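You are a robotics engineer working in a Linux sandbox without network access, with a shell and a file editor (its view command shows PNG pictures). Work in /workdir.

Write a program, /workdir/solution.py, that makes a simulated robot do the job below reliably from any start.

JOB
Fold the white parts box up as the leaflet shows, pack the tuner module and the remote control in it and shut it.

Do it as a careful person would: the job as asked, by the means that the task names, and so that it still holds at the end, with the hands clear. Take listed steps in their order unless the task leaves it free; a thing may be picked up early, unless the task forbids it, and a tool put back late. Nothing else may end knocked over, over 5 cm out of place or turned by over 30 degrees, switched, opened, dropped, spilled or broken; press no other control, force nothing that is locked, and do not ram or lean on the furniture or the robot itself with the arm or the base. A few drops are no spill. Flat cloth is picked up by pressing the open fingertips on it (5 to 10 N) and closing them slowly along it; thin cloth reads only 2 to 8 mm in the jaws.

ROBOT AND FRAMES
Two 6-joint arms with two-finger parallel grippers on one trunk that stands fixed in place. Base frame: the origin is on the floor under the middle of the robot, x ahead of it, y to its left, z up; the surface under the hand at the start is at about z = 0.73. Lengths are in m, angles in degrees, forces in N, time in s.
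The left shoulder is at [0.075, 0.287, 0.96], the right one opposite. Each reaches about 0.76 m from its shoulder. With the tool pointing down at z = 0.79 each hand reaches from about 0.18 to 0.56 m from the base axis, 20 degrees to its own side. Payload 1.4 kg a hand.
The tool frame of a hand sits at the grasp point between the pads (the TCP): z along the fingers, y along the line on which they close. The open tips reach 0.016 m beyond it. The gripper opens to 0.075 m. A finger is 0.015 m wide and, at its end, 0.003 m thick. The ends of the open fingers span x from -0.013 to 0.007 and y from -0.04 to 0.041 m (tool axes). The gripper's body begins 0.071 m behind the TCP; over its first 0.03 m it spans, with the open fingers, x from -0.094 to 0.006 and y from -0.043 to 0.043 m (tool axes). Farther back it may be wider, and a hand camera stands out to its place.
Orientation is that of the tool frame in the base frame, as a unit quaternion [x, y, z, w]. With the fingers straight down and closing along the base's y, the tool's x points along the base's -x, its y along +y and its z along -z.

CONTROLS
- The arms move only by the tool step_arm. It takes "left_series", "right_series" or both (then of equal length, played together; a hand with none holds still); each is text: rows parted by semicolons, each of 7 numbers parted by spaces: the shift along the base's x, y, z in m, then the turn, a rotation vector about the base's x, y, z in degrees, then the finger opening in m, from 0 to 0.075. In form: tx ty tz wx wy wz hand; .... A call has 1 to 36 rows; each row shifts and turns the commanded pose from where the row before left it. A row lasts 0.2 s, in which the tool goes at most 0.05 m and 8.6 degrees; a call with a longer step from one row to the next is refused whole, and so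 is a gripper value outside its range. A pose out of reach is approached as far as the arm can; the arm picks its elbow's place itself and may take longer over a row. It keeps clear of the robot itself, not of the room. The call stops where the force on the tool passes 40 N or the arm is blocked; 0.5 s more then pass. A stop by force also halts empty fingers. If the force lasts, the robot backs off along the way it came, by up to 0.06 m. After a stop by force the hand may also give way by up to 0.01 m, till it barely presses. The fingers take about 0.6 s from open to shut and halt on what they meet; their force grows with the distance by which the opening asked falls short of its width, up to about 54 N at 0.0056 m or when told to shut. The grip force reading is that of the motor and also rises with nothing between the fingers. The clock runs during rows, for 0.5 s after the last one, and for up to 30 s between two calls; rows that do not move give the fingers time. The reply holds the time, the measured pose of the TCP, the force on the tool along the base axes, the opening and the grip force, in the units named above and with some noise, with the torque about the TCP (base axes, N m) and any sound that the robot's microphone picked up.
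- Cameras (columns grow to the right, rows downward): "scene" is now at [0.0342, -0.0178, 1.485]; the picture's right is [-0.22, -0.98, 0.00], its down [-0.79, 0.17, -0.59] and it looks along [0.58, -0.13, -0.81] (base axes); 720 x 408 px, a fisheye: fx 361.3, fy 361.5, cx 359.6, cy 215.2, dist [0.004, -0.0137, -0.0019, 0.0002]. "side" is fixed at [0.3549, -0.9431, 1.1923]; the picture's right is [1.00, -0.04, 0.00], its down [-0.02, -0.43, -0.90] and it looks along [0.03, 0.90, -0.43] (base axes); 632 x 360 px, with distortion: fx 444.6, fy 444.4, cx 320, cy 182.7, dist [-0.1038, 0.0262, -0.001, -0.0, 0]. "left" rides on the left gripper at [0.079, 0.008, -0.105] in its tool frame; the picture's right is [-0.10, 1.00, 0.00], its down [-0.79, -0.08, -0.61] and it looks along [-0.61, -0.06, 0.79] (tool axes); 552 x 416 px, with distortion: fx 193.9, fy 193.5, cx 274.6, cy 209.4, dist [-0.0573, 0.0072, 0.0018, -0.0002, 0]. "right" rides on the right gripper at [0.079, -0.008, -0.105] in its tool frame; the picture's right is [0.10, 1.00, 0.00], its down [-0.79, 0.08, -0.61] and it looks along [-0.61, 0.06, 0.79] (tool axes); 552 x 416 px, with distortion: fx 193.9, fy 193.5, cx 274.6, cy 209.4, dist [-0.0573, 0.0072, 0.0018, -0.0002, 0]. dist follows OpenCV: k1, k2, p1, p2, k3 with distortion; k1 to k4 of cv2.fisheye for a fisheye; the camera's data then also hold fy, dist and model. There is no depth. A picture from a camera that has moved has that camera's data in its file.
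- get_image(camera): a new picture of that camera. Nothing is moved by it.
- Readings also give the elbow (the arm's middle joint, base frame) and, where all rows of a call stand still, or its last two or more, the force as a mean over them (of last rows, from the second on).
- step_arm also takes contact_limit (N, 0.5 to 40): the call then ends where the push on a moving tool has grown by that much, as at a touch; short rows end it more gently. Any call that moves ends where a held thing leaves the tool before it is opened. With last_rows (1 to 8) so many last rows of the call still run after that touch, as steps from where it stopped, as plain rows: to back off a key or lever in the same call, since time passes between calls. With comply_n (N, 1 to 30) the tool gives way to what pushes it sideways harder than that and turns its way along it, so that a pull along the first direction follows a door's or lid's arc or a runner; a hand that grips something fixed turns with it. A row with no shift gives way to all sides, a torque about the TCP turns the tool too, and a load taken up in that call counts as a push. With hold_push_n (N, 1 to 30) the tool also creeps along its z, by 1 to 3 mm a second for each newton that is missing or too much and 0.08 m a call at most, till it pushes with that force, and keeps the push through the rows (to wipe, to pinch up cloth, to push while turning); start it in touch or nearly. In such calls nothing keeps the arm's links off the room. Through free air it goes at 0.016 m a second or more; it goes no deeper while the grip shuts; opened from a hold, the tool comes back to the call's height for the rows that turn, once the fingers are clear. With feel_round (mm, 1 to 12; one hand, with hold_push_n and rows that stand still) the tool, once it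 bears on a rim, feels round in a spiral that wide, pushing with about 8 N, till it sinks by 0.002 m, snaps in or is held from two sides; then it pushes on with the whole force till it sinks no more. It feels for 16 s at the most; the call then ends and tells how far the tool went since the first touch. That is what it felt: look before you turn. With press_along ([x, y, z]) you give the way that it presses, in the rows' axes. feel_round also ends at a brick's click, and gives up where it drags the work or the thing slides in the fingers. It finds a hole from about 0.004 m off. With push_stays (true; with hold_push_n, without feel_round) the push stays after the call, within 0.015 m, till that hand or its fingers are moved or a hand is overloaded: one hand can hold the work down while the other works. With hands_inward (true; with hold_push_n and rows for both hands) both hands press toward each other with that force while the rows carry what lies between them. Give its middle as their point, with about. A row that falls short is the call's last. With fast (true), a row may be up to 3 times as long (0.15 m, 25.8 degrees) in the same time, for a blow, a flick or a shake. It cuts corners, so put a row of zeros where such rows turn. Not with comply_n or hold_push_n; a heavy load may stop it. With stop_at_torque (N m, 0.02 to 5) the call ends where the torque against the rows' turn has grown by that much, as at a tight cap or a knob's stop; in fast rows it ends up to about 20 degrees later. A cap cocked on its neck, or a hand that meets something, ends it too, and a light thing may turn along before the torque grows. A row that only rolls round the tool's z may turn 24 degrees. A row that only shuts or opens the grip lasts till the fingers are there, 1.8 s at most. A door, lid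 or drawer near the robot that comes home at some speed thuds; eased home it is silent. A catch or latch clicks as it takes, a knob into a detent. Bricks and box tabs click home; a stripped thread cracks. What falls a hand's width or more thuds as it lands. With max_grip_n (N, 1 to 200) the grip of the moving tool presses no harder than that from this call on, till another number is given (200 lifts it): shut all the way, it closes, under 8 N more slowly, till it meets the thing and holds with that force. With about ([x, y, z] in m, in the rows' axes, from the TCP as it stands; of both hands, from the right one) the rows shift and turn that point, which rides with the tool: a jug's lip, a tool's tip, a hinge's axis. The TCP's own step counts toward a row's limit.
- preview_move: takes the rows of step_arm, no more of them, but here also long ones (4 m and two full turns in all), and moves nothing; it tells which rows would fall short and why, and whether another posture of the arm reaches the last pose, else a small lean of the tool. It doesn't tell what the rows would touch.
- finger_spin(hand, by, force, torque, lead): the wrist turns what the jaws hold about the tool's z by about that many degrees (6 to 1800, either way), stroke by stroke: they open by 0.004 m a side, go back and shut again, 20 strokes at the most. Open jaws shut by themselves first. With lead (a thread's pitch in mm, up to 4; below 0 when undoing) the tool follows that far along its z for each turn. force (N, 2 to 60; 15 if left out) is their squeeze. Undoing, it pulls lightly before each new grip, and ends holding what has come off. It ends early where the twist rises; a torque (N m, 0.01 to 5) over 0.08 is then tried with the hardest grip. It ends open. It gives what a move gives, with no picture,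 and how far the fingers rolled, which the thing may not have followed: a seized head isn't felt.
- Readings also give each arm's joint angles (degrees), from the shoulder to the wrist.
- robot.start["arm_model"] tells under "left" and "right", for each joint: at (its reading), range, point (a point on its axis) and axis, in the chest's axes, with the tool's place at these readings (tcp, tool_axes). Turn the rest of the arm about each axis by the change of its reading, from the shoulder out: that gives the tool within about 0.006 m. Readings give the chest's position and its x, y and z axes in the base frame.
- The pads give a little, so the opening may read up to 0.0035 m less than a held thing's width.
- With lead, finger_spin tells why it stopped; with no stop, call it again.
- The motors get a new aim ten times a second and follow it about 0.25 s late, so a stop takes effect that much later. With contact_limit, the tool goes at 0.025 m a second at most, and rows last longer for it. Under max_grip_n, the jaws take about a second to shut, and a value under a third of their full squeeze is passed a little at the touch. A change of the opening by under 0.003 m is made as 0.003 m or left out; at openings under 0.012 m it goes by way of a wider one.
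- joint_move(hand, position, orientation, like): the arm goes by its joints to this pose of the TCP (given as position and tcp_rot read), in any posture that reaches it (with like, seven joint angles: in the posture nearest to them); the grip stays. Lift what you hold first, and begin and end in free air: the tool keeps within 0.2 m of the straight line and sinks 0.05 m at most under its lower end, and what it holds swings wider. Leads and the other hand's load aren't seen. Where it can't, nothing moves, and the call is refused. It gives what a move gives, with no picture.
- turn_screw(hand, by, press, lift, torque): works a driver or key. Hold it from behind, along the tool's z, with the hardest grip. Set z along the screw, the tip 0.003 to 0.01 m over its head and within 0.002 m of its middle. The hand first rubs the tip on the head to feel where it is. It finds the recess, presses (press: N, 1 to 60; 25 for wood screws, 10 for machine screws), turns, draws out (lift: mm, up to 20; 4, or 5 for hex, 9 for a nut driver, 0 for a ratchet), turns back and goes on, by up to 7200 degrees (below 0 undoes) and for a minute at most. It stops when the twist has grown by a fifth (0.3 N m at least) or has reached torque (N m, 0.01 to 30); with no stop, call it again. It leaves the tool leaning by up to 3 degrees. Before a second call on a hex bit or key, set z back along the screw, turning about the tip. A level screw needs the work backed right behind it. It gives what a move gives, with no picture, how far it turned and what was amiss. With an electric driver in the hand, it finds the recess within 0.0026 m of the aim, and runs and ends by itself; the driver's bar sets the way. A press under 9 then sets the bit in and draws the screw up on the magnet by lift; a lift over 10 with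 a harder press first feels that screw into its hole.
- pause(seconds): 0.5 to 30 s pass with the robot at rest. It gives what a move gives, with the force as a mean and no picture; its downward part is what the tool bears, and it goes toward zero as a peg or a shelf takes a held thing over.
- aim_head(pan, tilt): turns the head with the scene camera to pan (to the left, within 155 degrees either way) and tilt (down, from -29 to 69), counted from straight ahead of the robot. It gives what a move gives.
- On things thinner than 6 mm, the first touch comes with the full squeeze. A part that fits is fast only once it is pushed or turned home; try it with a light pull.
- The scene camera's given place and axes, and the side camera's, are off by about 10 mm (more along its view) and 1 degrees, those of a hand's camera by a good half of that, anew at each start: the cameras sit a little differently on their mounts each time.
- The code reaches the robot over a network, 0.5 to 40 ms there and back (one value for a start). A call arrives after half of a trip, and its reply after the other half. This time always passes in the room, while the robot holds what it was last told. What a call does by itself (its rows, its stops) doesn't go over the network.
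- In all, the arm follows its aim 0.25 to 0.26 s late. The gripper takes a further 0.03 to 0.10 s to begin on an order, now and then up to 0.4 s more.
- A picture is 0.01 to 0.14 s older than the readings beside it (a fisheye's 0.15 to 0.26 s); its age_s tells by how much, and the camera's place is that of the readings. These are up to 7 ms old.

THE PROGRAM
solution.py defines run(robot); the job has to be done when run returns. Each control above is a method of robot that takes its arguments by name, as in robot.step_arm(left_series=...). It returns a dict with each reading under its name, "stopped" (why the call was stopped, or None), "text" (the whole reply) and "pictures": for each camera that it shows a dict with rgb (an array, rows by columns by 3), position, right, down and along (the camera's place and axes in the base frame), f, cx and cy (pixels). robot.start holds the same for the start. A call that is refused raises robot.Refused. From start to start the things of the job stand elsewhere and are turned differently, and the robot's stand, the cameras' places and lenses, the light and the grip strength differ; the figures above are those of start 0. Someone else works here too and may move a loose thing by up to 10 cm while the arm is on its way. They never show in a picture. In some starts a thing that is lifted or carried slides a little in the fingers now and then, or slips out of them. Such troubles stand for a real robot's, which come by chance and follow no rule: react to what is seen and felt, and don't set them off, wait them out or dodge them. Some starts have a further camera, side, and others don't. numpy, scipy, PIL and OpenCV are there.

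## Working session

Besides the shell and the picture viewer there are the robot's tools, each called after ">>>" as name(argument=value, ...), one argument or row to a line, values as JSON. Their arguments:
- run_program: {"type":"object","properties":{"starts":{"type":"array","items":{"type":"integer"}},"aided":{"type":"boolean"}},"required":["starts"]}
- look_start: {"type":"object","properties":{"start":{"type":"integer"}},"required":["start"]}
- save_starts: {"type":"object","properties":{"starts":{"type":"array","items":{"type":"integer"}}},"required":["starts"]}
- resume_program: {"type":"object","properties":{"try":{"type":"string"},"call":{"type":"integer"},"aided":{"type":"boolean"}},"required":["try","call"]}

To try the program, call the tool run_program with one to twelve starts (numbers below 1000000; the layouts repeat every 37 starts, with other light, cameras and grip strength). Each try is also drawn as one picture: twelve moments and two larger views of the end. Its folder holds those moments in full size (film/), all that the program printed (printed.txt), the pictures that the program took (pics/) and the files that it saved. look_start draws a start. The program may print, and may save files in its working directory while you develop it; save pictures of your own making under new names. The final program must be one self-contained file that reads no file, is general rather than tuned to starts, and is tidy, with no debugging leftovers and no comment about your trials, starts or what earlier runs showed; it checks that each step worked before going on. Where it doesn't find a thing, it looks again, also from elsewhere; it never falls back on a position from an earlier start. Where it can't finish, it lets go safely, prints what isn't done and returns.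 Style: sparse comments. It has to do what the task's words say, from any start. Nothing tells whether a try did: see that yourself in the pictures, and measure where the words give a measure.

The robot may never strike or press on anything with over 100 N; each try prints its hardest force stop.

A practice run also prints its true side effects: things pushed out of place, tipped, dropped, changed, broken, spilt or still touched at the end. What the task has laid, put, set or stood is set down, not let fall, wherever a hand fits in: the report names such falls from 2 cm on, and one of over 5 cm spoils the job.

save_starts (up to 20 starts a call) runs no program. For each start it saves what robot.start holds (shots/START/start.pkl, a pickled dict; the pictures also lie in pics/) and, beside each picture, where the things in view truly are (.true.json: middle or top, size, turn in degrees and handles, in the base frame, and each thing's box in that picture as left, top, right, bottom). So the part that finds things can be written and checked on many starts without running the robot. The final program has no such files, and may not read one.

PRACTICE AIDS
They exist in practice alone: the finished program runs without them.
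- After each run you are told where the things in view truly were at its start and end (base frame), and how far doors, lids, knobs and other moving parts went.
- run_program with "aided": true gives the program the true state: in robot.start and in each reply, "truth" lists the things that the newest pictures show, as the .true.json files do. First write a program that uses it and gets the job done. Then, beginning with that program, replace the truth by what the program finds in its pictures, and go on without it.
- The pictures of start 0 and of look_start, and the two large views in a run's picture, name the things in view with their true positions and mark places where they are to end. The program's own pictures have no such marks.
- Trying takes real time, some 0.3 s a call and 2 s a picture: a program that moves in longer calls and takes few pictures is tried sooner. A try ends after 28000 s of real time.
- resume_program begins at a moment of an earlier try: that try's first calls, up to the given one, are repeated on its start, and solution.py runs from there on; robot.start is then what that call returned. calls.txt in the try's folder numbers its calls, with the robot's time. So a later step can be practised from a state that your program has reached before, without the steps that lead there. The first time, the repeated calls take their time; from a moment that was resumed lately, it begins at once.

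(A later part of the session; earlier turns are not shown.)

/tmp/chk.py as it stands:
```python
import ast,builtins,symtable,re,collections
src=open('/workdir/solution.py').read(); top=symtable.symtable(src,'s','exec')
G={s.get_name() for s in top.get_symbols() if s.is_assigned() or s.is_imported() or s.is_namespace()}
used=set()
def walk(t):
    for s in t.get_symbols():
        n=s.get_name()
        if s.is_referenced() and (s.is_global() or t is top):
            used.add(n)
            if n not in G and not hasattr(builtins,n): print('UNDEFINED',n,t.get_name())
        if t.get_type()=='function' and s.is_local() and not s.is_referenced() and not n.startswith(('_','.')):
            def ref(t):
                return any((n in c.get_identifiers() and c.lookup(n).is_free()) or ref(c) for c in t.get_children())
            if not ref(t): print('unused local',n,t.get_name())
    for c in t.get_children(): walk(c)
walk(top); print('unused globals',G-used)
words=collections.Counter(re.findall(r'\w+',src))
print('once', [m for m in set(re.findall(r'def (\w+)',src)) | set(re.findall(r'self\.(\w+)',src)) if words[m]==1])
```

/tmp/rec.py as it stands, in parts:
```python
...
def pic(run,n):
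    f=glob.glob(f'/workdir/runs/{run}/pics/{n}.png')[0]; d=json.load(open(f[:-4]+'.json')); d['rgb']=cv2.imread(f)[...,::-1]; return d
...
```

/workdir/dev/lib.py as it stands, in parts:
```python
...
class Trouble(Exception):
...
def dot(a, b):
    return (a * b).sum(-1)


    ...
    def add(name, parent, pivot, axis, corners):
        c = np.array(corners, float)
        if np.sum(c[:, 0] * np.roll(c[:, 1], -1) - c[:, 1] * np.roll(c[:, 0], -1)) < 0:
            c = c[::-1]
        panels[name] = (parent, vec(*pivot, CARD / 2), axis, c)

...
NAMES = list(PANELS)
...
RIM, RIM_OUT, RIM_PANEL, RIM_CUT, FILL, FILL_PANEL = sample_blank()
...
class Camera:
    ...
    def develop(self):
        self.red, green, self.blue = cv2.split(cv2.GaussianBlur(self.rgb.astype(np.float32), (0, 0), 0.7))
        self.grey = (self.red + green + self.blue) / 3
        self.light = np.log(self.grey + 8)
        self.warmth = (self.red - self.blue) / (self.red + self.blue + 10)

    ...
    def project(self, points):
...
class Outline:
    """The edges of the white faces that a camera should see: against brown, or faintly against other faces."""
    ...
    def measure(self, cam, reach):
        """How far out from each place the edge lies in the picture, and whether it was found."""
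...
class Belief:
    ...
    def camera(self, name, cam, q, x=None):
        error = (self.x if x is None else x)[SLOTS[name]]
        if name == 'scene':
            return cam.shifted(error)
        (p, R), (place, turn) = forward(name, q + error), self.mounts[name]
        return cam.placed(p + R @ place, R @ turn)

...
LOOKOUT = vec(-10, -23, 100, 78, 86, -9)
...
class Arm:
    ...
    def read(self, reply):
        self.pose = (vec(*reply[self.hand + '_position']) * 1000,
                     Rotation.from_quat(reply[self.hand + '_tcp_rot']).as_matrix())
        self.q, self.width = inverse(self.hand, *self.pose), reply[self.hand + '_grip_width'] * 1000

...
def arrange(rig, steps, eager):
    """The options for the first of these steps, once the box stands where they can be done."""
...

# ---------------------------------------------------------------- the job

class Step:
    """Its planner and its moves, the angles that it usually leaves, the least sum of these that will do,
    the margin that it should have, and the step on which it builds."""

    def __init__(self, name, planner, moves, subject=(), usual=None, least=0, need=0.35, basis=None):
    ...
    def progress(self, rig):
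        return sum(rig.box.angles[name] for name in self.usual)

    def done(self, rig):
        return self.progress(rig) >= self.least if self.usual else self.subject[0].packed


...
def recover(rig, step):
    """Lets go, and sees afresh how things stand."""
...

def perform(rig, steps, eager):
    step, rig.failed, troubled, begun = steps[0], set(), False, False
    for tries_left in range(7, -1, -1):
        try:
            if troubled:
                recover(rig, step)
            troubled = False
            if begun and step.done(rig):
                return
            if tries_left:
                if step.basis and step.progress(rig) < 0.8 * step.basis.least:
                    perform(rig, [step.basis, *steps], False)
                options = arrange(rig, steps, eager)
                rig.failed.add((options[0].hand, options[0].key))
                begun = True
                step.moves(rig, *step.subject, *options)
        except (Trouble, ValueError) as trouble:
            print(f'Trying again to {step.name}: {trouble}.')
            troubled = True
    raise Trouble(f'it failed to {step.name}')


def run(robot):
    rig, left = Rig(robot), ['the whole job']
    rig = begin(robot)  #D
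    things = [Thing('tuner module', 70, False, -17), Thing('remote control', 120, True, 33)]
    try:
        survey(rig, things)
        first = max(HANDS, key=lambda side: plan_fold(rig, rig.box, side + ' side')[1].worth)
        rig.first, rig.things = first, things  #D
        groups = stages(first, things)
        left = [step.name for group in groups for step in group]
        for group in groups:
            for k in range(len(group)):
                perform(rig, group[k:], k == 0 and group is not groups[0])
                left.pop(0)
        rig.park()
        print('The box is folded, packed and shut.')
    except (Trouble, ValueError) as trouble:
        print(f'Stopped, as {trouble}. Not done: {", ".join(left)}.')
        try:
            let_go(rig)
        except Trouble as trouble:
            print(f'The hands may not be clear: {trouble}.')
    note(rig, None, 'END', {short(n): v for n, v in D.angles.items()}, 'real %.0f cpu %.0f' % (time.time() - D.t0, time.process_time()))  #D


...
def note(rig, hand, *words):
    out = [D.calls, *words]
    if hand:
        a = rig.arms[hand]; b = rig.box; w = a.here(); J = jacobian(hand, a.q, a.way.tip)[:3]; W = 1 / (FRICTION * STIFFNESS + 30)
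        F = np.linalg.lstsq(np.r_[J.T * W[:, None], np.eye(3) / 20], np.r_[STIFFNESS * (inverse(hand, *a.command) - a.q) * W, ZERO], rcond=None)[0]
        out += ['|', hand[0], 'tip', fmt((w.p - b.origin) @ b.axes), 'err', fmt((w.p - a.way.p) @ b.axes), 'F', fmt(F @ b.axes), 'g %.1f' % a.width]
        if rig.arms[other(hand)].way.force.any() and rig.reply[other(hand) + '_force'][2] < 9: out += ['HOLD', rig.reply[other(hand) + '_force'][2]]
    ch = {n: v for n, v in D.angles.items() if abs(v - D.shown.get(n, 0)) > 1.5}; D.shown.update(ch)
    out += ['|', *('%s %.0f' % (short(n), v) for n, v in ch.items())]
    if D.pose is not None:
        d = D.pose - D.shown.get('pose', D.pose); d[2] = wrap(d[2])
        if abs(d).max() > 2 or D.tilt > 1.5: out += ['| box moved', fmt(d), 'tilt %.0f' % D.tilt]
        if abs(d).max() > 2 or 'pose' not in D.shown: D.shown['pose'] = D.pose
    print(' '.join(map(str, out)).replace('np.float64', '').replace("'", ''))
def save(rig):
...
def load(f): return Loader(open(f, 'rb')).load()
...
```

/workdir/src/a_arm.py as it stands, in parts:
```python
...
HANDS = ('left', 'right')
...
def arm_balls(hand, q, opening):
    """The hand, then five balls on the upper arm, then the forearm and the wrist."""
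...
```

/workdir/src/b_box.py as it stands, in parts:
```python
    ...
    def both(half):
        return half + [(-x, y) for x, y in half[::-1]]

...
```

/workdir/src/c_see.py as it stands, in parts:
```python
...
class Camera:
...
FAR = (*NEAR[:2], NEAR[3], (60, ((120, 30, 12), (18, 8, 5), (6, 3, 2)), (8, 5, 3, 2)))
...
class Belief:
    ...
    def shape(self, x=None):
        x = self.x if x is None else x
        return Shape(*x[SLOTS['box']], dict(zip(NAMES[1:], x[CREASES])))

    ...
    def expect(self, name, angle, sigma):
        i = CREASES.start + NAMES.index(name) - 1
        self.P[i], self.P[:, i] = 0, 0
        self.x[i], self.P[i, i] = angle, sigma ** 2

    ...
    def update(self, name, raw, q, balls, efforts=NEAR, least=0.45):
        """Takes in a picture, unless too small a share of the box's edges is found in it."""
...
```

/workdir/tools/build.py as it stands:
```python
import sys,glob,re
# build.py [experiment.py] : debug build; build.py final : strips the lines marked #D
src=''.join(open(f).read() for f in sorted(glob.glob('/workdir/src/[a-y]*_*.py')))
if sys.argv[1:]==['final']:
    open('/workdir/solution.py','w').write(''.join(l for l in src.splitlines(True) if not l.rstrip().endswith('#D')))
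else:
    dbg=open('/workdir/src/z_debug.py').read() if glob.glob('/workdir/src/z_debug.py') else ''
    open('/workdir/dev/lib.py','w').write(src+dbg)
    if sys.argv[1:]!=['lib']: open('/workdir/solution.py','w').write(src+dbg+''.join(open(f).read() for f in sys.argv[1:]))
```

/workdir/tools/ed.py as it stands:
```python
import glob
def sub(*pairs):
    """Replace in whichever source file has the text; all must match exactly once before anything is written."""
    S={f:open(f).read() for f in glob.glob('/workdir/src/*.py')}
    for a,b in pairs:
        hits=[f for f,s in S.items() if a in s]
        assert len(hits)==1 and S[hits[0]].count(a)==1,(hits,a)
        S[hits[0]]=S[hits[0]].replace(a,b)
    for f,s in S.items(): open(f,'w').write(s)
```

```bash
cd /workdir; python - <<'EOF'
import pickle,numpy as np
R=pickle.load(open('/tmp/reg3_lib.pkl','rb'))
for f,n,t,a,seen,mean in R:
    if abs(t-a)>6 and not (n=='lid' and t<20): print(f,n,'true',t,'bel %.0f mean %.0f'%(a,mean),' | '.join('%.2f@%.0f w%.0f e%.0f'%s for s in seen))
EOF
cat > /tmp/g.py <<'EOF'
import sys; sys.path.insert(0,'/tmp')
from rec import *
for run in ('079_start183','079_start181'):
    b,_=load(f'/tmp/{run}.pkl'); b.expect('top',0,1); b.expect('inner',0,1)
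    balls=np.concatenate([arm_balls(h,LOOKOUT,75)*(1,1,1,1.2) for h in HANDS])
    for k,f in enumerate(sorted(glob.glob(f'runs/{run}/pics/*_scene.png'))[-7:]):
        if int(f.split('/')[-1][:3])<290: continue
        cam=Camera(pic(run,f.split('/')[-1][:-4]))
        if k<=1: b.expect('front',0,1); b.update('scene',cam,None,balls,FAR,least=0.5); b.update('scene',cam,None,balls,FAR,least=0.5)
        for n,a in (('front',55),('top',50),('inner',50)): b.expect(n,a,25)
        ok=b.update('scene',cam,None,balls,FAR,least=0.5); A=b.shape().angles; print(f,ok,'%.2f'%b.share,*('%.1f'%A[n] for n in ('front','top','inner')),b.x[18:21])
EOF
python /tmp/g.py
```

```text
065_start75/p_311_right.pkl left wing true 100.6 bel 90 mean 99 0.71@105 w132 e53 | 0.78@90 w134 e61
065_start75/p_359_right.pkl right wing true 102.4 bel 85 mean 99 0.68@85 w99 e40 | 0.64@105 w99 e33
065_start75/p_375_right.pkl right wing true 103.5 bel 82 mean 99 0.71@82 w106 e43 | 0.66@103 w105 e39
065_start77/p_028_left.pkl left side true 0.3 bel 34 mean 26 0.64@34 w95 e35
065_start77/p_394_left.pkl inner true 105.39999999999999 bel 112 mean 51 0.59@-4 w61 e20 | 0.55@50 w57 e14
065_start81/p_411_right.pkl left wing true 96.7 bel 85 mean 99 0.82@85 w98 e40 | 0.64@110 w119 e36
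065_start88/p_294_left.pkl left wing true 100.4 bel 90 mean 99 0.83@90 w94 e49 | 0.72@110 w115 e41
065_start88/p_497_right.pkl lid true 92.9 bel 100 mean 88 0.58@100 w49 e21 | 0.42@60 w73 e12
075_start114/p_028_left.pkl left side true 21.4 bel 29 mean 31 0.64@29 w100 e37
075_start114/p_058_left.pkl left side true 9.7 bel 52 mean 74 0.78@52 w112 e56 | 0.77@52 w112 e56
075_start114/p_078_left.pkl left side true 9.2 bel 54 mean 74 0.76@54 w109 e56 | 0.76@54 w110 e56
075_start116/p_346_right.pkl left wing true 101.4 bel 82 mean 99 0.75@102 w82 e33 | 0.80@82 w82 e36
075_start119/p_358_right.pkl right wing true 100.4 bel 80 mean 99 0.73@101 w92 e37 | 0.82@80 w91 e42
075_start120/p_372_right.pkl right wing true 101.0 bel 82 mean 99 0.72@82 w96 e43 | 0.68@102 w94 e38
076_start127/p_438_right.pkl left wing true 100.3 bel 82 mean 99 0.69@101 w80 e25 | 0.77@82 w80 e28
076_start131/p_354_right.pkl right wing true 1.1 bel 11 mean 30 0.82@11 w146 e71 | 0.81@14 w148 e71
076_start135/p_385_right.pkl right wing true 101.1 bel 90 mean 99 0.68@90 w90 e37 | 0.67@107 w88 e27
076_start136/p_019_left.pkl right side true 7.1 bel 26 mean 26 0.09@18 w76 e-20 | 0.09@35 w76 e-21
076_start136/p_023_left.pkl right side true 4.7 bel 38 mean 38 0.15@47 w80 e-10 | 0.14@28 w65 e-17
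076_start136/p_043_left.pkl right side true 2.8 bel 35 mean 35 0.07@51 w83 e-24 | 0.00@25 w75 e-30
076_start139/p_330_left.pkl right wing true 98.9 bel 80 mean 99 0.75@99 w111 e48 | 0.81@80 w109 e49
076_start139/p_435_left.pkl left wing true 99.0 bel 78 mean 99 0.57@109 w112 e40 | 0.65@78 w88 e42
076_start139/p_623_right.pkl lid true 94.8 bel 88 mean 88 0.25@71 w31 e1 | 0.21@95 w48 e-5
076_start141/p_475_left.pkl lid true 94.5 bel 88 mean 88 0.30@72 w31 e-1 | 0.28@91 w40 e3
runs/079_start183/pics/308_scene.png True 0.80 -1.1 1.5 -0.9 [388.5  12.1  10.6]
runs/079_start183/pics/333_scene.png True 0.83 -1.1 1.5 -0.8 [388.6  12.4  10.5]
runs/079_start183/pics/358_scene.png True 0.83 -0.9 1.2 -0.6 [388.4  12.5  10.5]
runs/079_start183/pics/383_scene.png True 0.82 -1.0 1.4 0.1 [388.2  12.5  10.5]
runs/079_start183/pics/408_scene.png True 0.82 -2.2 9.6 -5.7 [388.   12.4  10.5]
runs/079_start183/pics/433_scene.png True 0.82 -1.6 2.2 1.5 [387.8  12.4  10.5]
runs/079_start183/pics/458_scene.png True 0.83 -1.7 2.6 1.9 [387.6  12.3  10.5]
runs/079_start181/pics/294_scene.png True 0.81 -0.6 -1.0 0.9 [376.5  33.3   4.4]
runs/079_start181/pics/319_scene.png True 0.82 -0.8 7.8 -7.7 [376.4  33.7   4.3]
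runs/079_start181/pics/344_scene.png True 0.82 -0.4 0.3 0.0 [376.4  33.7   4.3]
runs/079_start181/pics/369_scene.png True 0.83 0.0 0.0 -0.0 [376.3  33.8   4.3]
runs/079_start181/pics/394_scene.png True 0.82 0.1 0.0 0.7 [376.2  33.9   4.3]
runs/079_start181/pics/419_scene.png True 0.83 0.1 0.4 1.0 [376.1  33.9   4.2]
runs/079_start181/pics/444_scene.png True 0.83 0.2 0.2 0.8 [376.   34.    4.2]
```

```bash
cd /workdir; PYTHONPATH=tools python - <<'EOF'
from ed import sub
import re
s=open('src/k_job.py').read()
a=s.index('def perform('); b=s.index('def run(robot)')
s=s[:a]+'''def perform(rig, steps, eager):
    """Does the first of these steps, with other postures where it fails."""
    step, tried = steps[0], set()
    for k in range(TRIES + 1):
        try:
            if k:
                recover(rig, step)
            if tried and step.done(rig):
                return
            if k < TRIES:
                if step.basis and step.progress(rig) < 0.8 * step.basis.least:
                    perform(rig, [step.basis, *steps], False)
                rig.failed = tried
                options = arrange(rig, steps, eager)
                tried.add((options[0].hand, options[0].key))
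                step.moves(rig, *step.subject, *options)
                if step.done(rig):
                    return
                raise Trouble('it does not look done')
        except (Trouble, ValueError) as trouble:
            print(f'Trying again to {step.name}: {trouble}.')
    raise Trouble(f'it failed to {step.name}')


'''+s[b:]
s=s.replace('''# ---------------------------------------------------------------- the job

''','''# ---------------------------------------------------------------- the job

TRIES = 7


''')
open('src/k_job.py','w').write(s)
EOF
python tools/build.py lib; cat > /tmp/edge.py <<'EOF'
import sys,os; sys.path.insert(0,'/workdir/dev'); os.environ['OMP_NUM_THREADS']='1'
from lib import *
import glob,collections
from multiprocessing import Pool
def one(f):
    P=load(f); B=P['belief']
    if P['name']=='scene': return []
    cam=P['cam']; cam.develop(); q=P['q'][P['name']]
    if not B.update(P['name'],cam,q,P['balls'],least=0.68): return []
    c=B.camera(P['name'],cam,q); S=B.shape(); e=Outline(c,S,P['balls'],B.table); off,found=e.measure(c,5)
    loc=np.einsum('nij,ni->nj',S.R[e.panel],e.points-S.t[e.panel]); i=cdist(loc[:,:2],RIM[:,:2]).argmin(1)
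    size=np.abs(dot(c.project(e.points+np.einsum('nij,nj->ni',S.R[e.panel],RIM_OUT[i]))-e.at,e.normals))
    return [((NAMES[p].split()[-1] if 'ear' not in NAMES[p] else 'ear',abs(round(o[0],1)),round(o[1],1) if 'ear' not in NAMES[p] else abs(round(o[1],1))),d/s) for p,o,d,s,ok,br in zip(e.panel,RIM_OUT[i],off,size,found,e.brown) if ok and br and s>0.9]
if __name__=='__main__':
    G=collections.defaultdict(list)
    for r in Pool(2).map(one,sorted(glob.glob('runs/076*/p_*.pkl'))[::3]):
        for k,v in r: G[k].append(v)
    for k in sorted(G): print(k,len(G[k]),np.percentile(G[k],[25,50,75]))
EOF
python /tmp/edge.py | sed 's/np.float64//g'; cat src/j_place.py
```

```text
('back', (0.0), (1.0)) 115 [1.  1.2 1.7]
('back', (1.0), (0.0)) 762 [-0.1 -0.   0.1]
('base', (1.0), (0.0)) 79 [-0.7 -0.1  0.6]
('ear', (0.0), (1.0)) 533 [-0.1  0.   0.1]
('ear', (0.9), (0.4)) 307 [-0.1  0.   0.2]
('ear', (1.0), (0.0)) 875 [-0.2 -0.   0.1]
('flap', (0.0), (1.0)) 938 [-0.1 -0.   0.1]
('flap', (1.0), (0.2)) 717 [-0.1 -0.   0.1]
('front', (0.0), (-1.0)) 14 [0.7 0.9 1.6]
('front', (1.0), (0.0)) 247 [0.8 1.3 1.6]
('inner', (0.0), (-1.0)) 1037 [-0.1  0.   0.2]
('inner', (0.0), (1.0)) 19 [0.1 0.2 0.4]
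('inner', (1.0), (-0.1)) 283 [-0.1 -0.1  0. ]
('lid', (0.0), (1.0)) 61 [0.5 0.7 0.9]
('lid', (1.0), (0.0)) 240 [0.3 0.8 1.1]
('side', (0.0), (-1.0)) 41 [-0.5  0.3  1.4]
('side', (0.0), (1.0)) 32 [-1.6  0.3  1.7]
('side', (1.0), (0.0)) 1984 [-0.1 -0.   0.1]
('top', (0.0), (1.0)) 144 [-0.1 -0.   0.1]
('top', (1.0), (0.0)) 37 [-0.4 -0.2  0.1]
('wing', (0.4), (-0.9)) 348 [-0.7 -0.1  0.1]
('wing', (0.4), (0.9)) 644 [-0.1 -0.   0.1]
('wing', (0.6), (-0.8)) 194 [-0.1  0.   0.2]
('wing', (0.8), (-0.6)) 359 [-0.1  0.1  0.3]
('wing', (0.9), (-0.5)) 345 [-0.1  0.1  0.2]
('wing', (1.0), (0.0)) 640 [-0.1 -0.   0.1]


# ---------------------------------------------------------------- moving the box

def gripping(box, key, opening, off=0.0):
    """A side wall between the fingers."""
    wall, place, side, pitch = key[:4]
    edge = EDGES[wall]
    along = box.way(*edge.along)
    camera = azimuth(along * side)
    R = rot(along * (90 - box.angles[wall])) @ attitude(camera, camera, pitch)
    spot = box.on(NAMES.index(wall), edge.middle + edge.along * place + edge.out * 34 + Z * CARD / 2)
    return Way(spot - R[:, 2] * off, R, TIP, opening)


def place_of(box):
    return vec(*box.origin[:2], box.yaw)


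def toward(box, goal, share):
    return Shape(*(place_of(box) + share * np.subtract(goal, place_of(box))), box.angles)


def standing_sides(box):
    return [wall for wall in ('right side', 'left side') if box.angles[wall] > 45]


def shift(rig, goal):
    """Slides the box toward a place by one of its side walls."""
    box, options = rig.box, []
    for wall, share in itertools.product(standing_sides(box), (1, 0.6, 0.3)):
        middle, last = toward(box, goal, share / 2), toward(box, goal, share)
        cards = [shape.shadow([wall]) for shape in (box, last)]
        for hand, *key in itertools.product(HANDS, [wall], (0, -25, 25), (1, -1), (0, -20, 20, 35), [share]):
            ways = [gripping(box, key, 34, off) for off in (0, 55)]
            option = Option(rig, hand, key, ways, cards[0], 2.5 * (1 - share) + abs(key[1]) / 100 + abs(key[3]) / 100)
            if option.margin > 0:
                option.limit(Option(rig, hand, key, [gripping(last, key, 34, off) for off in (0, 55)], cards[1]).margin,
                             Option(rig, hand, key, [gripping(middle, key, 3)], []).margin, 0.6)
            options.append(option)
    margin, option = best(options)
    hand, key, share = option.hand, option.key, option.key[4]
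    note(rig, None, 'SHIFT', fmt(place_of(box)), '->', fmt(goal), hand, key, round(margin, 2))  #D
    if margin < 0:
        raise Trouble('the box cannot be taken by a wall')
    rig.park(other(hand))
    rig.approach(hand, gripping(box, key, 34, 55))
    box = rig.box
    rig.go(hand, gripping(box, key, 34, 35), gripping(box, key, 34))
    change = share * (goal - place_of(box))
    count = int(max(norm(change[:2]) / 12, abs(change[2]) / 3)) + 3
    last, rows = toward(box, goal, share), [gripping(toward(box, goal, t), key, 0.0) for t in np.linspace(0, share, count)]
    rig.belief.x[SLOTS['box']] = place_of(last)
    rig.belief.doubt(SLOTS['box'], (5, 5, 3))
    rig.play({hand: rows[:1] * 5 + rows + rows[-1:]}, max_grip_n=25)
    note(rig, hand, 'shifted')  #D
    free = gripping(last, key, 30)
    rig.play({hand: [free] * 3 + line(free, gripping(last, key, 30, 65), 4)}, max_grip_n=200)
    rig.look(hand)


def drag(rig, goal):
    """Draws the flat blank toward a place under a fingertip, which slips by about a third."""
    box = rig.box
    move = vec(*goal[:2], TABLE) - box.origin
    way = move / norm(move)
    move = way * min(norm(move), 60)
    spot = (*(box.axes.T @ -move)[:2] / 2, CARD)
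    options = [option for hand in HANDS for option in holders(rig, box, hand, [spot], [], 10)]
    for option in options:
        option.limit(Option(rig, option.hand, (), [holding(box, option.key, 10).moved(move * 1.5)], []).margin)
    margin, option = best(options)
    hand = option.hand
    note(rig, None, 'DRAG', fmt(place_of(box)), '->', fmt(goal), hand, option.key[1:], round(margin, 2))  #D
    if margin < 0:
        raise Trouble('the box is out of reach')
    rig.park(other(hand))
    hold(rig, option, 10)
    pull = rig.arms[hand].way.but(force=way * 4 - Z * 10)
    rig.belief.x[SLOTS['box']] += move
    rig.belief.doubt(SLOTS['box'], (15, 15, 3))
    rig.play({hand: line(rig.arms[hand].way, pull, 4) + line(pull, pull.moved(move * 1.5), 16)})
    release(rig, hand)
    rig.look(hand)


def places(rig, box):
    """Where the box can be slid to, those first that suit the arms best. Its own place counts for more."""
    side, edge, here = -1 if cos(box.yaw) > 0 else 1, rig.table.edge, tuple(place_of(box))

    def cost(place):
        x, y, yaw = place
        off = norm(((x - 398) / 35, (y * side + 5) / 60, wrap(yaw - 90 - side * 89) / 9))
        return off + max(edge + 100 - x, 0) / 45 - 0.8 * (place == here)

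    def room(shape):
        return rig.table.room(shape.cloud()[::3]).min()

    yaws = [box.yaw + wrap(90 + side * (89 + turn) - box.yaw) for turn in range(-21, 15, 7)] if standing_sides(box) else [box.yaw]
    now = room(box)
    for place in sorted([here, *itertools.product(range(353, 500, 15), np.arange(-205, 220, 25) * side, yaws)], key=cost):
        if place == here or place[0] > edge + 55 and room(toward(box, place, 1)) > 22 and all(
                room(toward(box, place, share)) > min(now - 3, 10) for share in (0.15, 0.4, 0.7)):
            yield place


def choose_place(rig, steps):
    """A place where all these steps are within easy reach, or else the first of them, and its grade (0 is best)."""
    box = rig.box
    here, free = tuple(place_of(box)), list(itertools.islice(places(rig, box), 120))

    @functools.cache
    def ease(place, k):
        shape = Shape(*place, box.angles).folded({name: angle for step in steps[:k] for name, angle in step.usual.items()})
        return steps[k].plan(rig, shape)[0] / steps[k].need * (2.5 if place == here else 1)

    for grade, (count, bar, tries) in enumerate(((len(steps), 1, 40), (2, 1, 60), (1, 1, 120), (1, 0.2, 120))):
        order = list(range(len(steps)))[:count]
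        for place in free[:tries] + [here]:
            failed = next((k for k in order if ease(place, k) < bar), None)
            if failed is None:
                return None if place == here else place, grade
            order.sort(key=lambda k: k != failed)
    return None, 4


def make_room(rig, steps):
    """Chooses a place for the box. A thing to pack that keeps it from all good ones is slid aside first."""
    goal, grade = choose_place(rig, steps)
    table, things = rig.table, rig.table.things
    for aside in [*([thing] for thing in things), things] if things and steps[0].usual else ():
        if grade < 3:
            break
        with table.without(*aside):
            better, promise = choose_place(rig, steps)
        if better and promise < grade:
            wanted = np.concatenate([toward(rig.box, better, share).cloud() for share in (0, 0.5, 1)])
            for thing in aside:
                with table.without(thing):
                    if thing.distance(wanted).min() < 25 and plan_fetch(rig, rig.box, thing, wanted)[0] > 0:
                        fetch(rig, thing, wanted)
            goal, grade = choose_place(rig, steps)
    if grade == 4:
        raise Trouble(f'there is no place where the hands can {steps[0].name}')
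    return goal


def arrange(rig, steps, eager):
    """The options for the first of these steps, once the box stands where they can be done."""
    for _ in range(4):
        margin, *options = steps[0].plan(rig, rig.box)
        goal = make_room(rig, steps) if eager or margin < 0.3 * steps[0].need else None
        if goal is None:
            break
        for _ in range(3):
            off = goal - place_of(rig.box)
            if norm(off[:2]) > 8 or abs(off[2]) > 2.5 or not _:
                (shift if standing_sides(rig.box) else drag)(rig, goal)
        eager = False
    margin, *options = steps[0].plan(rig, rig.box) if goal else (margin, *options)
    if margin < 0:
        raise Trouble(f'the hands do not reach to {steps[0].name}')
    note(rig, None, '==', steps[0].name, *[(o.hand, *(fmt(np.ravel(k)) if not isinstance(k, str) else k for k in o.key)) for o in options], '%.2f' % margin, 'at', fmt(place_of(rig.box)))  #D
    return options
```

```bash
cd /workdir; PYTHONPATH=tools python - <<'EOF'
from ed import sub
sub(("both([(96.5, -129.6), (96.5, -71.5)])","both([(97.9, -129.6), (97.9, -71.5)])"))
EOF
python tools/build.py lib; python tools/build.py exp/full.py; python /tmp/chk.py; cat tools/sum.sh
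```

```text
unused local z hand_shape
unused local r hand_shape
unused local k sample_blank
unused local out sample_blank
unused local self shadow
unused local without shadow
unused local corners fit_mount
unused local spread fit_mount
unused local k genexpr
unused local some without
unused local reached attempt
unused local name blockers
unused local rig holders
unused local box holders
unused local card holders
unused local push holders
unused local states plan_roll
unused local card plan_roll
unused local count between
unused local rig plan_put
unused local states plan_raise
unused local rig plan_lid
unused local box plan_lid
unused local states plan_lid
unused local hand plan_lid
unused local box standing_sides
unused local spot drag
unused local rig note_thing
unused local self find_class
unused globals {'run', 'carry_on', 'offline', 'overlay', 'child'}
once ['offline', 'overlay', 'carry_on']
#!/bin/bash
# the unusual lines of each log of a run
for d in /workdir/runs/$1_*; do echo "-- ${d##*/}"; grep -E "Trying|Stopped|>>|ROUTE|packed|END|Trace|Error|folded" $d/log.txt | grep -v "heard: click, click" | cut -c1-${2:-200}; done
```

>>> run_program(
  starts=[185,198,199,203,208,211,212,216,219,218,220,200],
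  aided=true,
)

```text
start 185: the program ran to its end; ended at 1002 s after 512 calls; force stops 0; side effects: none; picture: runs/083_start185/film.png
truly, at the start (base frame, m): white parts box middle [0.469, -0.008, 0.731], turned 152.0 degrees; tuner module middle [0.459, 0.279, 0.738], turned -118.0 degrees; white parts box inside top [0.468, -0.009, 0.733], turned 152.0 degrees; remote control middle [0.363, -0.421, 0.738], turned -89.0 degrees; white parts box right front ear middle [0.403, 0.137, 0.731], turned to -0.0 degrees (shut 90.0, open 0.0); white parts box right side middle [0.357, 0.05, 0.731], turned to -0.0 degrees (shut 90.0, open 0.0); white parts box front wall middle [0.515, 0.082, 0.731], turned to -0.0 degrees (shut 90.0, open 0.0); white parts box wall top middle [0.53, 0.11, 0.731], turned to -0.0 degrees (shut 90.0, open 0.0); white parts box inner wall middle [0.545, 0.139, 0.731], turned to -0.0 degrees (shut 90.0, open 0.0); white parts box right lid wing middle [0.275, -0.132, 0.731], turned to 0.0 degrees (shut 90.0, open 0.0); white parts box right back ear middle [0.312, -0.036, 0.731], turned to 0.0 degrees (shut 90.0, open 0.0); white parts box lid middle [0.378, -0.182, 0.731], turned to 0.0 degrees (shut 90.0, open 0.0); white parts box lid flap middle [0.336, -0.262, 0.731], turned to -0.0 degrees (shut 90.0, open 0.0); white parts box back wall middle [0.422, -0.097, 0.731], turned to -0.0 degrees (shut 90.0, open 0.0); white parts box left lid wing middle [0.477, -0.237, 0.731], turned to 0.0 degrees (shut 90.0, open 0.0); white parts box left front ear middle [0.625, 0.021, 0.731], turned to -0.0 degrees (shut 90.0, open 0.0)
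truly, at the end (base frame, m): white parts box middle [0.402, -0.002, 0.731], turned 179.0 degrees; tuner module middle [0.391, 0.017, 0.741], turned -90.0 degrees; white parts box inside top [0.402, -0.003, 0.733], turned 179.0 degrees; remote control middle [0.402, -0.036, 0.741], turned -91.0 degrees; green magnet ring middle [0.338, -0.586, 0.745], turned -78.0 degrees; white parts box right back ear middle [0.334, -0.069, 0.761], turned to 89.5 degrees (shut 90.0, open 0.0); white parts box right front ear middle [0.336, 0.068, 0.761], turned to 89.6 degrees (shut 90.0, open 0.0); white parts box wall top middle [0.403, 0.067, 0.79], turned to 80.9 degrees (shut 90.0, open 0.0); white parts box back wall middle [0.401, -0.074, 0.761], turned to 88.1 degrees (shut 90.0, open 0.0); white parts box front wall middle [0.403, 0.07, 0.761], turned to 89.6 degrees (shut 90.0, open 0.0); spacer ring middle [0.438, -0.585, 0.745], turned -90.0 degrees; white parts box inner wall middle [0.403, 0.063, 0.762], turned to 98.3 degrees (shut 90.0, open 0.0); white parts box lid flap middle [0.403, 0.059, 0.76], turned to 85.6 degrees (shut 90.0, open 0.0); white parts box left back ear middle [0.469, -0.07, 0.761], turned to 90.6 degrees (shut 90.0, open 0.0); blue magnet ring middle [0.338, -0.652, 0.745], turned -78.0 degrees; white parts box left front ear middle [0.471, 0.066, 0.761], turned to 89.6 degrees (shut 90.0, open 0.0)
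truly, parts that move: white parts box right front ear turns from 90 (shut) to 0 (open) degrees: -0 at the start, -34.9 to 144.2 on the way, 89.6 at the end; white parts box right side turns from 90 (shut) to 0 (open) degrees: -0 at the start, -0 to 148.5 on the way, 89.7 at the end; white parts box front wall turns from 90 (shut) to 0 (open) degrees: -0 at the start, -0.3 to 89.9 on the way, 89.6 at the end; white parts box wall top turns from 90 (shut) to 0 (open) degrees: -0 at the start, -0 to 95.4 on the way, 80.9 at the end; white parts box inner wall turns from 90 (shut) to 0 (open) degrees: -0 at the start, -0 to 108.9 on the way, 98.3 at the end; white parts box right lid wing turns from 90 (shut) to 0 (open) degrees: 0 at the start, 0 to 168.7 on the way, 99.9 at the end; white parts box right back ear turns from 90 (shut) to 0 (open) degrees: 0 at the start, -34.9 to 163.2 on the way, 89.5 at the end; white parts box lid turns from 90 (shut) to 0 (open) degrees: 0 at the start, -0.2 to 94.2 on the way, 94.2 at the end

start 198: the program ran to its end; ended at 1150 s after 584 calls; force stops 0; side effects: none; picture: runs/083_start198/film.png
truly, at the start (base frame, m): white parts box middle [0.508, 0.072, 0.731], turned 163.0 degrees; tuner module middle [0.555, 0.332, 0.738], turned -135.0 degrees; white parts box inside top [0.508, 0.071, 0.733], turned 163.0 degrees; remote control middle [0.612, -0.385, 0.738], turned 147.0 degrees; white parts box right side middle [0.388, 0.11, 0.731], turned to -0.0 degrees (shut 90.0, open 0.0); white parts box right lid wing middle [0.34, -0.084, 0.731], turned to 0.0 degrees (shut 90.0, open 0.0); white parts box right front ear middle [0.418, 0.203, 0.731], turned to -0.0 degrees (shut 90.0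, open 0.0); white parts box lid flap middle [0.422, -0.202, 0.731], turned to -0.0 degrees (shut 90.0, open 0.0); white parts box lid middle [0.449, -0.115, 0.731], turned to -0.0 degrees (shut 90.0, open 0.0); white parts box right back ear middle [0.359, 0.017, 0.731], turned to 0.0 degrees (shut 90.0, open 0.0); white parts box back wall middle [0.478, -0.024, 0.731], turned to -0.0 degrees (shut 90.0, open 0.0); white parts box front wall middle [0.538, 0.168, 0.731], turned to -0.0 degrees (shut 90.0, open 0.0); white parts box left lid wing middle [0.557, -0.152, 0.731], turned to 0.0 degrees (shut 90.0, open 0.0); white parts box wall top middle [0.548, 0.199, 0.731], turned to -0.0 degrees (shut 90.0, open 0.0); white parts box inner wall middle [0.558, 0.23, 0.731], turned to -0.0 degrees (shut 90.0, open 0.0); white parts box left back ear middle [0.599, -0.059, 0.731], turned to 0.0 degrees (shut 90.0, open 0.0)
truly, at the end (base frame, m): white parts box middle [0.445, -0.003, 0.731], turned 174.0 degrees; tuner module middle [0.437, 0.019, 0.741], turned -95.0 degrees; white parts box inside top [0.445, -0.005, 0.733], turned 174.0 degrees; remote control middle [0.439, -0.037, 0.741], turned 86.0 degrees; green magnet ring middle [0.438, -0.536, 0.745], turned -78.0 degrees; white parts box right front ear middle [0.386, 0.072, 0.761], turned to 89.6 degrees (shut 90.0, open 0.0); white parts box right back ear middle [0.371, -0.064, 0.761], turned to 89.8 degrees (shut 90.0, open 0.0); white parts box wall top middle [0.453, 0.065, 0.79], turned to 80.2 degrees (shut 90.0, open 0.0); white parts box back wall middle [0.438, -0.075, 0.761], turned to 88.0 degrees (shut 90.0, open 0.0); white parts box front wall middle [0.453, 0.068, 0.761], turned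 to 89.6 degrees (shut 90.0, open 0.0); blue magnet ring middle [0.438, -0.602, 0.745], turned -78.0 degrees; white parts box inner wall middle [0.452, 0.061, 0.762], turned to 99.0 degrees (shut 90.0, open 0.0); white parts box lid flap middle [0.452, 0.057, 0.761], turned to 86.0 degrees (shut 90.0, open 0.0); spacer ring middle [0.538, -0.535, 0.745], turned -90.0 degrees; white parts box left back ear middle [0.505, -0.078, 0.761], turned to 89.9 degrees (shut 90.0, open 0.0); white parts box right side middle [0.349, 0.007, 0.761], turned to 89.6 degrees (shut 90.0, open 0.0)
truly, parts that move: white parts box right side turns from 90 (shut) to 0 (open) degrees: -0 at the start, -0 to 146.5 on the way, 89.6 at the end; white parts box right lid wing turns from 90 (shut) to 0 (open) degrees: 0 at the start, 0 to 172 on the way, 101.2 at the end; white parts box right front ear turns from 90 (shut) to 0 (open) degrees: -0 at the start, -23.8 to 144.5 on the way, 89.6 at the end; white parts box lid flap turns from 90 (shut) to 0 (open) degrees: -0 at the start, -0 to 110.6 on the way, 86 at the end; white parts box lid turns from 90 (shut) to 0 (open) degrees: -0 at the start, -0.3 to 93.9 on the way, 93.9 at the end; white parts box right back ear turns from 90 (shut) to 0 (open) degrees: 0 at the start, -24 to 162.2 on the way, 89.8 at the end; white parts box back wall turns from 90 (shut) to 0 (open) degrees: -0 at the start, -1.1 to 90.6 on the way, 88 at the end; white parts box front wall turns from 90 (shut) to 0 (open) degrees: -0 at the start, -0.2 to 89.9 on the way, 89.6 at the end

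start 199: the program ran to its end; ended at 1012 s after 510 calls; force stops 0; side effects: none; picture: runs/083_start199/film.png
truly, at the start (base frame, m): white parts box middle [0.457, -0.013, 0.731], turned -8.0 degrees; tuner module middle [0.299, 0.371, 0.738], turned -108.0 degrees; white parts box inside top [0.457, -0.011, 0.733], turned -8.0 degrees; remote control middle [0.402, -0.348, 0.738], turned -22.0 degrees; white parts box left front ear middle [0.32, -0.093, 0.731], turned to -0.0 degrees (shut 90.0, open 0.0); white parts box left back ear middle [0.346, 0.101, 0.731], turned to 0.0 degrees (shut 90.0, open 0.0); white parts box left lid wing middle [0.371, 0.2, 0.731], turned to 0.0 degrees (shut 90.0, open 0.0); white parts box left side middle [0.333, 0.004, 0.731], turned to 0.0 degrees (shut 90.0, open 0.0); white parts box front wall middle [0.444, -0.113, 0.731], turned to -0.0 degrees (shut 90.0, open 0.0); white parts box wall top middle [0.439, -0.145, 0.731], turned to -0.0 degrees (shut 90.0, open 0.0); white parts box inner wall middle [0.435, -0.176, 0.731], turned to -0.0 degrees (shut 90.0, open 0.0); white parts box back wall middle [0.47, 0.087, 0.731], turned to -0.0 degrees (shut 90.0, open 0.0); white parts box lid middle [0.483, 0.182, 0.731], turned to -0.0 degrees (shut 90.0, open 0.0); white parts box lid flap middle [0.495, 0.272, 0.731], turned to -0.0 degrees (shut 90.0, open 0.0); white parts box right front ear middle [0.568, -0.126, 0.731], turned to -0.0 degrees (shut 90.0, open 0.0); white parts box right side middle [0.582, -0.03, 0.731], turned to -0.0 degrees (shut 90.0, open 0.0)
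truly, at the end (base frame, m): white parts box middle [0.392, -0.007, 0.731], turned 1.0 degrees; tuner module middle [0.382, -0.03, 0.741], turned -88.0 degrees; white parts box inside top [0.392, -0.005, 0.733], turned 1.0 degrees; remote control middle [0.386, 0.024, 0.741], turned 91.0 degrees; green magnet ring middle [0.288, -0.586, 0.745], turned -78.0 degrees; white parts box wall top middle [0.393, -0.076, 0.79], turned to 79.7 degrees (shut 90.0, open 0.0); white parts box left front ear middle [0.326, -0.076, 0.761], turned to 89.6 degrees (shut 90.0, open 0.0); spacer ring middle [0.388, -0.585, 0.745], turned -90.0 degrees; white parts box front wall middle [0.393, -0.079, 0.761], turned to 89.6 degrees (shut 90.0, open 0.0); white parts box left back ear middle [0.324, 0.058, 0.761], turned to 94.4 degrees (shut 90.0, open 0.0); white parts box inner wall middle [0.393, -0.072, 0.762], turned to 99.5 degrees (shut 90.0, open 0.0); white parts box lid flap middle [0.393, -0.068, 0.762], turned to 87.1 degrees (shut 90.0, open 0.0); white parts box back wall middle [0.391, 0.065, 0.761], turned to 88.4 degrees (shut 90.0, open 0.0); white parts box right front ear middle [0.46, -0.075, 0.761], turned to 89.6 degrees (shut 90.0, open 0.0); white parts box right back ear middle [0.459, 0.06, 0.761], turned to 94.3 degrees (shut 90.0, open 0.0); blue magnet ring middle [0.288, -0.652, 0.745], turned -78.0 degrees
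truly, parts that move: white parts box left front ear turns from 90 (shut) to 0 (open) degrees: -0 at the start, -24.2 to 144.8 on the way, 89.6 at the end; white parts box left back ear turns from 90 (shut) to 0 (open) degrees: 0 at the start, -24.5 to 163.7 on the way, 94.4 at the end; white parts box left lid wing turns from 90 (shut) to 0 (open) degrees: 0 at the start, 0 to 168.8 on the way, 100.2 at the end; white parts box left side turns from 90 (shut) to 0 (open) degrees: 0 at the start, 0 to 146.6 on the way, 89.7 at the end; white parts box front wall turns from 90 (shut) to 0 (open) degrees: -0 at the start, -0.2 to 89.9 on the way, 89.6 at the end; white parts box wall top turns from 90 (shut) to 0 (open) degrees: -0 at the start, -0.3 to 95.8 on the way, 79.7 at the end; white parts box inner wall turns from 90 (shut) to 0 (open) degrees: -0 at the start, -0 to 108.6 on the way, 99.5 at the end; white parts box back wall turns from 90 (shut) to 0 (open) degrees: -0 at the start, -1.2 to 90.6 on the way, 88.4 at the end

start 203: the program ran to its end; ended at 1011 s after 500 calls; force stops 0; side effects: none; picture: runs/083_start203/film.png
truly, at the start (base frame, m): white parts box middle [0.503, 0.068, 0.731], turned -166.0 degrees; tuner module middle [0.682, 0.457, 0.738], turned -112.0 degrees; white parts box inside top [0.503, 0.067, 0.733], turned -166.0 degrees; remote control middle [0.593, -0.29, 0.738], turned 64.0 degrees; green magnet ring middle [0.438, -0.486, 0.745], turned -78.0 degrees; blue magnet ring middle [0.438, -0.552, 0.745], turned -78.0 degrees; spacer ring middle [0.443, -0.619, 0.745], turned -90.0 degrees; spacer ring middle [0.538, -0.485, 0.745], turned -90.0 degrees; ring board middle [0.488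, -0.585, 0.737], turned -90.0 degrees; red magnet ring middle [0.533, -0.55, 0.745], turned -105.0 degrees; red magnet ring middle [0.438, -0.686, 0.745], turned -78.0 degrees; green magnet ring middle [0.533, -0.618, 0.745], turned -105.0 degrees; white parts box inner wall middle [0.464, 0.229, 0.731], turned to -0.0 degrees (shut 90.0, open 0.0); white parts box right lid wing middle [0.439, -0.152, 0.731], turned to 0.0 degrees (shut 90.0, open 0.0); white parts box wall top middle [0.472, 0.198, 0.731], turned to -0.0 degrees (shut 90.0, open 0.0); white parts box right front ear middle [0.358, 0.134, 0.731], turned to -0.0 degrees (shut 90.0, open 0.0)
truly, at the end (base frame, m): white parts box middle [0.435, 0.059, 0.731], turned 178.0 degrees; tuner module middle [0.421, 0.078, 0.741], turned -92.0 degrees; white parts box inside top [0.435, 0.057, 0.733], turned 178.0 degrees; remote control middle [0.425, 0.023, 0.741], turned 88.0 degrees; green magnet ring middle [0.438, -0.486, 0.745], turned -78.0 degrees; white parts box right front ear middle [0.37, 0.13, 0.761], turned to 89.6 degrees (shut 90.0, open 0.0); white parts box wall top middle [0.438, 0.127, 0.79], turned to 80.0 degrees (shut 90.0, open 0.0); white parts box front wall middle [0.438, 0.131, 0.761], turned to 89.6 degrees (shut 90.0, open 0.0); white parts box inner wall middle [0.437, 0.124, 0.762], turned to 99.2 degrees (shut 90.0, open 0.0); white parts box lid flap middle [0.437, 0.119, 0.759], turned to 85.8 degrees (shut 90.0, open 0.0); blue magnet ring middle [0.438, -0.552, 0.745], turned -78.0 degrees; white parts box right side middle [0.338, 0.063, 0.761], turned to 89.8 degrees (shut 90.0, open 0.0); white parts box right lid wing middle [0.346, 0.058, 0.765], turned to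 99.1 degrees (shut 90.0, open 0.0); spacer ring middle [0.538, -0.485, 0.745], turned -90.0 degrees; white parts box left front ear middle [0.505, 0.125, 0.761], turned to 89.6 degrees (shut 90.0, open 0.0); white parts box lid middle [0.435, 0.052, 0.787], turned to 94.1 degrees (shut 90.0, open 0.0)
truly, parts that move: white parts box inner wall turns from 90 (shut) to 0 (open) degrees: -0 at the start, -0 to 109.8 on the way, 99.2 at the end; white parts box right lid wing turns from 90 (shut) to 0 (open) degrees: 0 at the start, 0 to 168.6 on the way, 99.1 at the end; white parts box wall top turns from 90 (shut) to 0 (open) degrees: -0 at the start, -0 to 96.3 on the way, 80 at the end; white parts box right front ear turns from 90 (shut) to 0 (open) degrees: -0 at the start, -37.1 to 144 on the way, 89.6 at the end; white parts box front wall turns from 90 (shut) to 0 (open) degrees: -0 at the start, -0.3 to 90 on the way, 89.6 at the end; white parts box lid flap turns from 90 (shut) to 0 (open) degrees: -0 at the start, -0 to 108.2 on the way, 85.8 at the end; white parts box right back ear turns from 90 (shut) to 0 (open) degrees: 0 at the start, -37.1 to 164.9 on the way, 92.2 at the end; white parts box back wall turns from 90 (shut) to 0 (open) degrees: -0 at the start, -1.3 to 90.7 on the way, 88.3 at the end

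start 208: the program ran to its end; ended at 1062 s after 525 calls; force stops 1, the hardest at 40 N; side effects: none; picture: runs/083_start208/film.png
truly, at the start (base frame, m): white parts box middle [0.325, -0.008, 0.731], turned -18.0 degrees; tuner module middle [0.242, 0.325, 0.738], turned 53.0 degrees; white parts box inside top [0.325, -0.007, 0.733], turned -18.0 degrees; remote control middle [0.457, -0.375, 0.738], turned 44.0 degrees; white parts box front wall middle [0.293, -0.104, 0.731], turned to -0.0 degrees (shut 90.0, open 0.0); white parts box wall top middle [0.283, -0.135, 0.731], turned to -0.0 degrees (shut 90.0, open 0.0); white parts box inner wall middle [0.273, -0.165, 0.731], turned to -0.0 degrees (shut 90.0, open 0.0); white parts box right front ear middle [0.413, -0.14, 0.731], turned to -0.0 degrees (shut 90.0, open 0.0); white parts box left front ear middle [0.175, -0.062, 0.731], turned to -0.0 degrees (shut 90.0, open 0.0); white parts box right side middle [0.444, -0.048, 0.731], turned to -0.0 degrees (shut 90.0, open 0.0); white parts box left back ear middle [0.236, 0.124, 0.731], turned to 0.0 degrees (shut 90.0, open 0.0); white parts box left side middle [0.205, 0.031, 0.731], turned to 0.0 degrees (shut 90.0, open 0.0); white parts box back wall middle [0.356, 0.087, 0.731], turned to -0.0 degrees (shut 90.0, open 0.0); white parts box left lid wing middle [0.279, 0.217, 0.731], turned to 0.0 degrees (shut 90.0, open 0.0); white parts box lid middle [0.386, 0.178, 0.731], turned to -0.0 degrees (shut 90.0, open 0.0); white parts box right back ear middle [0.474, 0.045, 0.731], turned to 0.0 degrees (shut 90.0, open 0.0)
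truly, at the end (base frame, m): white parts box middle [0.4, -0.029, 0.731], turned 1.0 degrees; tuner module middle [0.403, -0.048, 0.741], turned 90.0 degrees; white parts box inside top [0.4, -0.028, 0.733], turned 1.0 degrees; remote control middle [0.396, 0.005, 0.741], turned 92.0 degrees; white parts box wall top middle [0.4, -0.098, 0.79], turned to 80.2 degrees (shut 90.0, open 0.0); white parts box left front ear middle [0.333, -0.099, 0.761], turned to 89.6 degrees (shut 90.0, open 0.0); spacer ring middle [0.338, -0.585, 0.745], turned -90.0 degrees; white parts box front wall middle [0.4, -0.101, 0.761], turned to 89.6 degrees (shut 90.0, open 0.0); green magnet ring middle [0.238, -0.586, 0.745], turned -78.0 degrees; white parts box inner wall middle [0.4, -0.094, 0.762], turned to 99.0 degrees (shut 90.0, open 0.0); white parts box lid flap middle [0.4, -0.09, 0.761], turned to 86.2 degrees (shut 90.0, open 0.0); white parts box right front ear middle [0.468, -0.097, 0.761], turned to 89.6 degrees (shut 90.0, open 0.0); white parts box left back ear middle [0.332, 0.038, 0.761], turned to 90.3 degrees (shut 90.0, open 0.0); white parts box back wall middle [0.399, 0.043, 0.761], turned to 88.0 degrees (shut 90.0, open 0.0); white parts box left side middle [0.303, -0.03, 0.761], turned to 89.6 degrees (shut 90.0, open 0.0); white parts box left lid wing middle [0.311, -0.026, 0.766], turned to 98.2 degrees (shut 90.0, open 0.0)
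truly, parts that move: white parts box front wall turns from 90 (shut) to 0 (open) degrees: -0 at the start, -0.2 to 89.9 on the way, 89.6 at the end; white parts box wall top turns from 90 (shut) to 0 (open) degrees: -0 at the start, -0.1 to 96.6 on the way, 80.2 at the end; white parts box inner wall turns from 90 (shut) to 0 (open) degrees: -0 at the start, -0 to 107.3 on the way, 99 at the end; white parts box right front ear turns from 90 (shut) to 0 (open) degrees: -0 at the start, -26.9 to 145.2 on the way, 89.6 at the end; white parts box left front ear turns from 90 (shut) to 0 (open) degrees: -0 at the start, -23.6 to 144.5 on the way, 89.6 at the end; white parts box right side turns from 90 (shut) to 0 (open) degrees: -0 at the start, -0 to 147.5 on the way, 89.6 at the end; white parts box left back ear turns from 90 (shut) to 0 (open) degrees: 0 at the start, -23.9 to 162.8 on the way, 90.3 at the end; white parts box left side turns from 90 (shut) to 0 (open) degrees: 0 at the start, 0 to 146.4 on the way, 89.6 at the end

start 211: the program ran to its end; ended at 1045 s after 526 calls; force stops 1, the hardest at 40 N; side effects: none; picture: runs/083_start211/film.png
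truly, at the start (base frame, m): white parts box middle [0.421, 0.024, 0.731], turned 170.0 degrees; tuner module middle [0.43, 0.408, 0.738], turned 99.0 degrees; white parts box inside top [0.42, 0.022, 0.733], turned 170.0 degrees; remote control middle [0.637, -0.319, 0.738], turned 6.0 degrees; white parts box right front ear middle [0.313, 0.141, 0.731], turned to -0.0 degrees (shut 90.0, open 0.0); white parts box inner wall middle [0.448, 0.187, 0.731], turned to -0.0 degrees (shut 90.0, open 0.0); white parts box wall top middle [0.443, 0.155, 0.731], turned to -0.0 degrees (shut 90.0, open 0.0); white parts box front wall middle [0.438, 0.124, 0.731], turned to -0.0 degrees (shut 90.0, open 0.0); white parts box right lid wing middle [0.275, -0.154, 0.731], turned to 0.0 degrees (shut 90.0, open 0.0); white parts box right back ear middle [0.281, -0.051, 0.731], turned to 0.0 degrees (shut 90.0, open 0.0); white parts box lid middle [0.388, -0.169, 0.731], turned to -0.0 degrees (shut 90.0, open 0.0); white parts box right side middle [0.297, 0.045, 0.731], turned to -0.0 degrees (shut 90.0, open 0.0); white parts box back wall middle [0.404, -0.075, 0.731], turned to -0.0 degrees (shut 90.0, open 0.0); white parts box lid flap middle [0.373, -0.259, 0.731], turned to -0.0 degrees (shut 90.0, open 0.0); white parts box left front ear middle [0.561, 0.099, 0.731], turned to -0.0 degrees (shut 90.0, open 0.0); white parts box left lid wing middle [0.5, -0.192, 0.731], turned to 0.0 degrees (shut 90.0, open 0.0)
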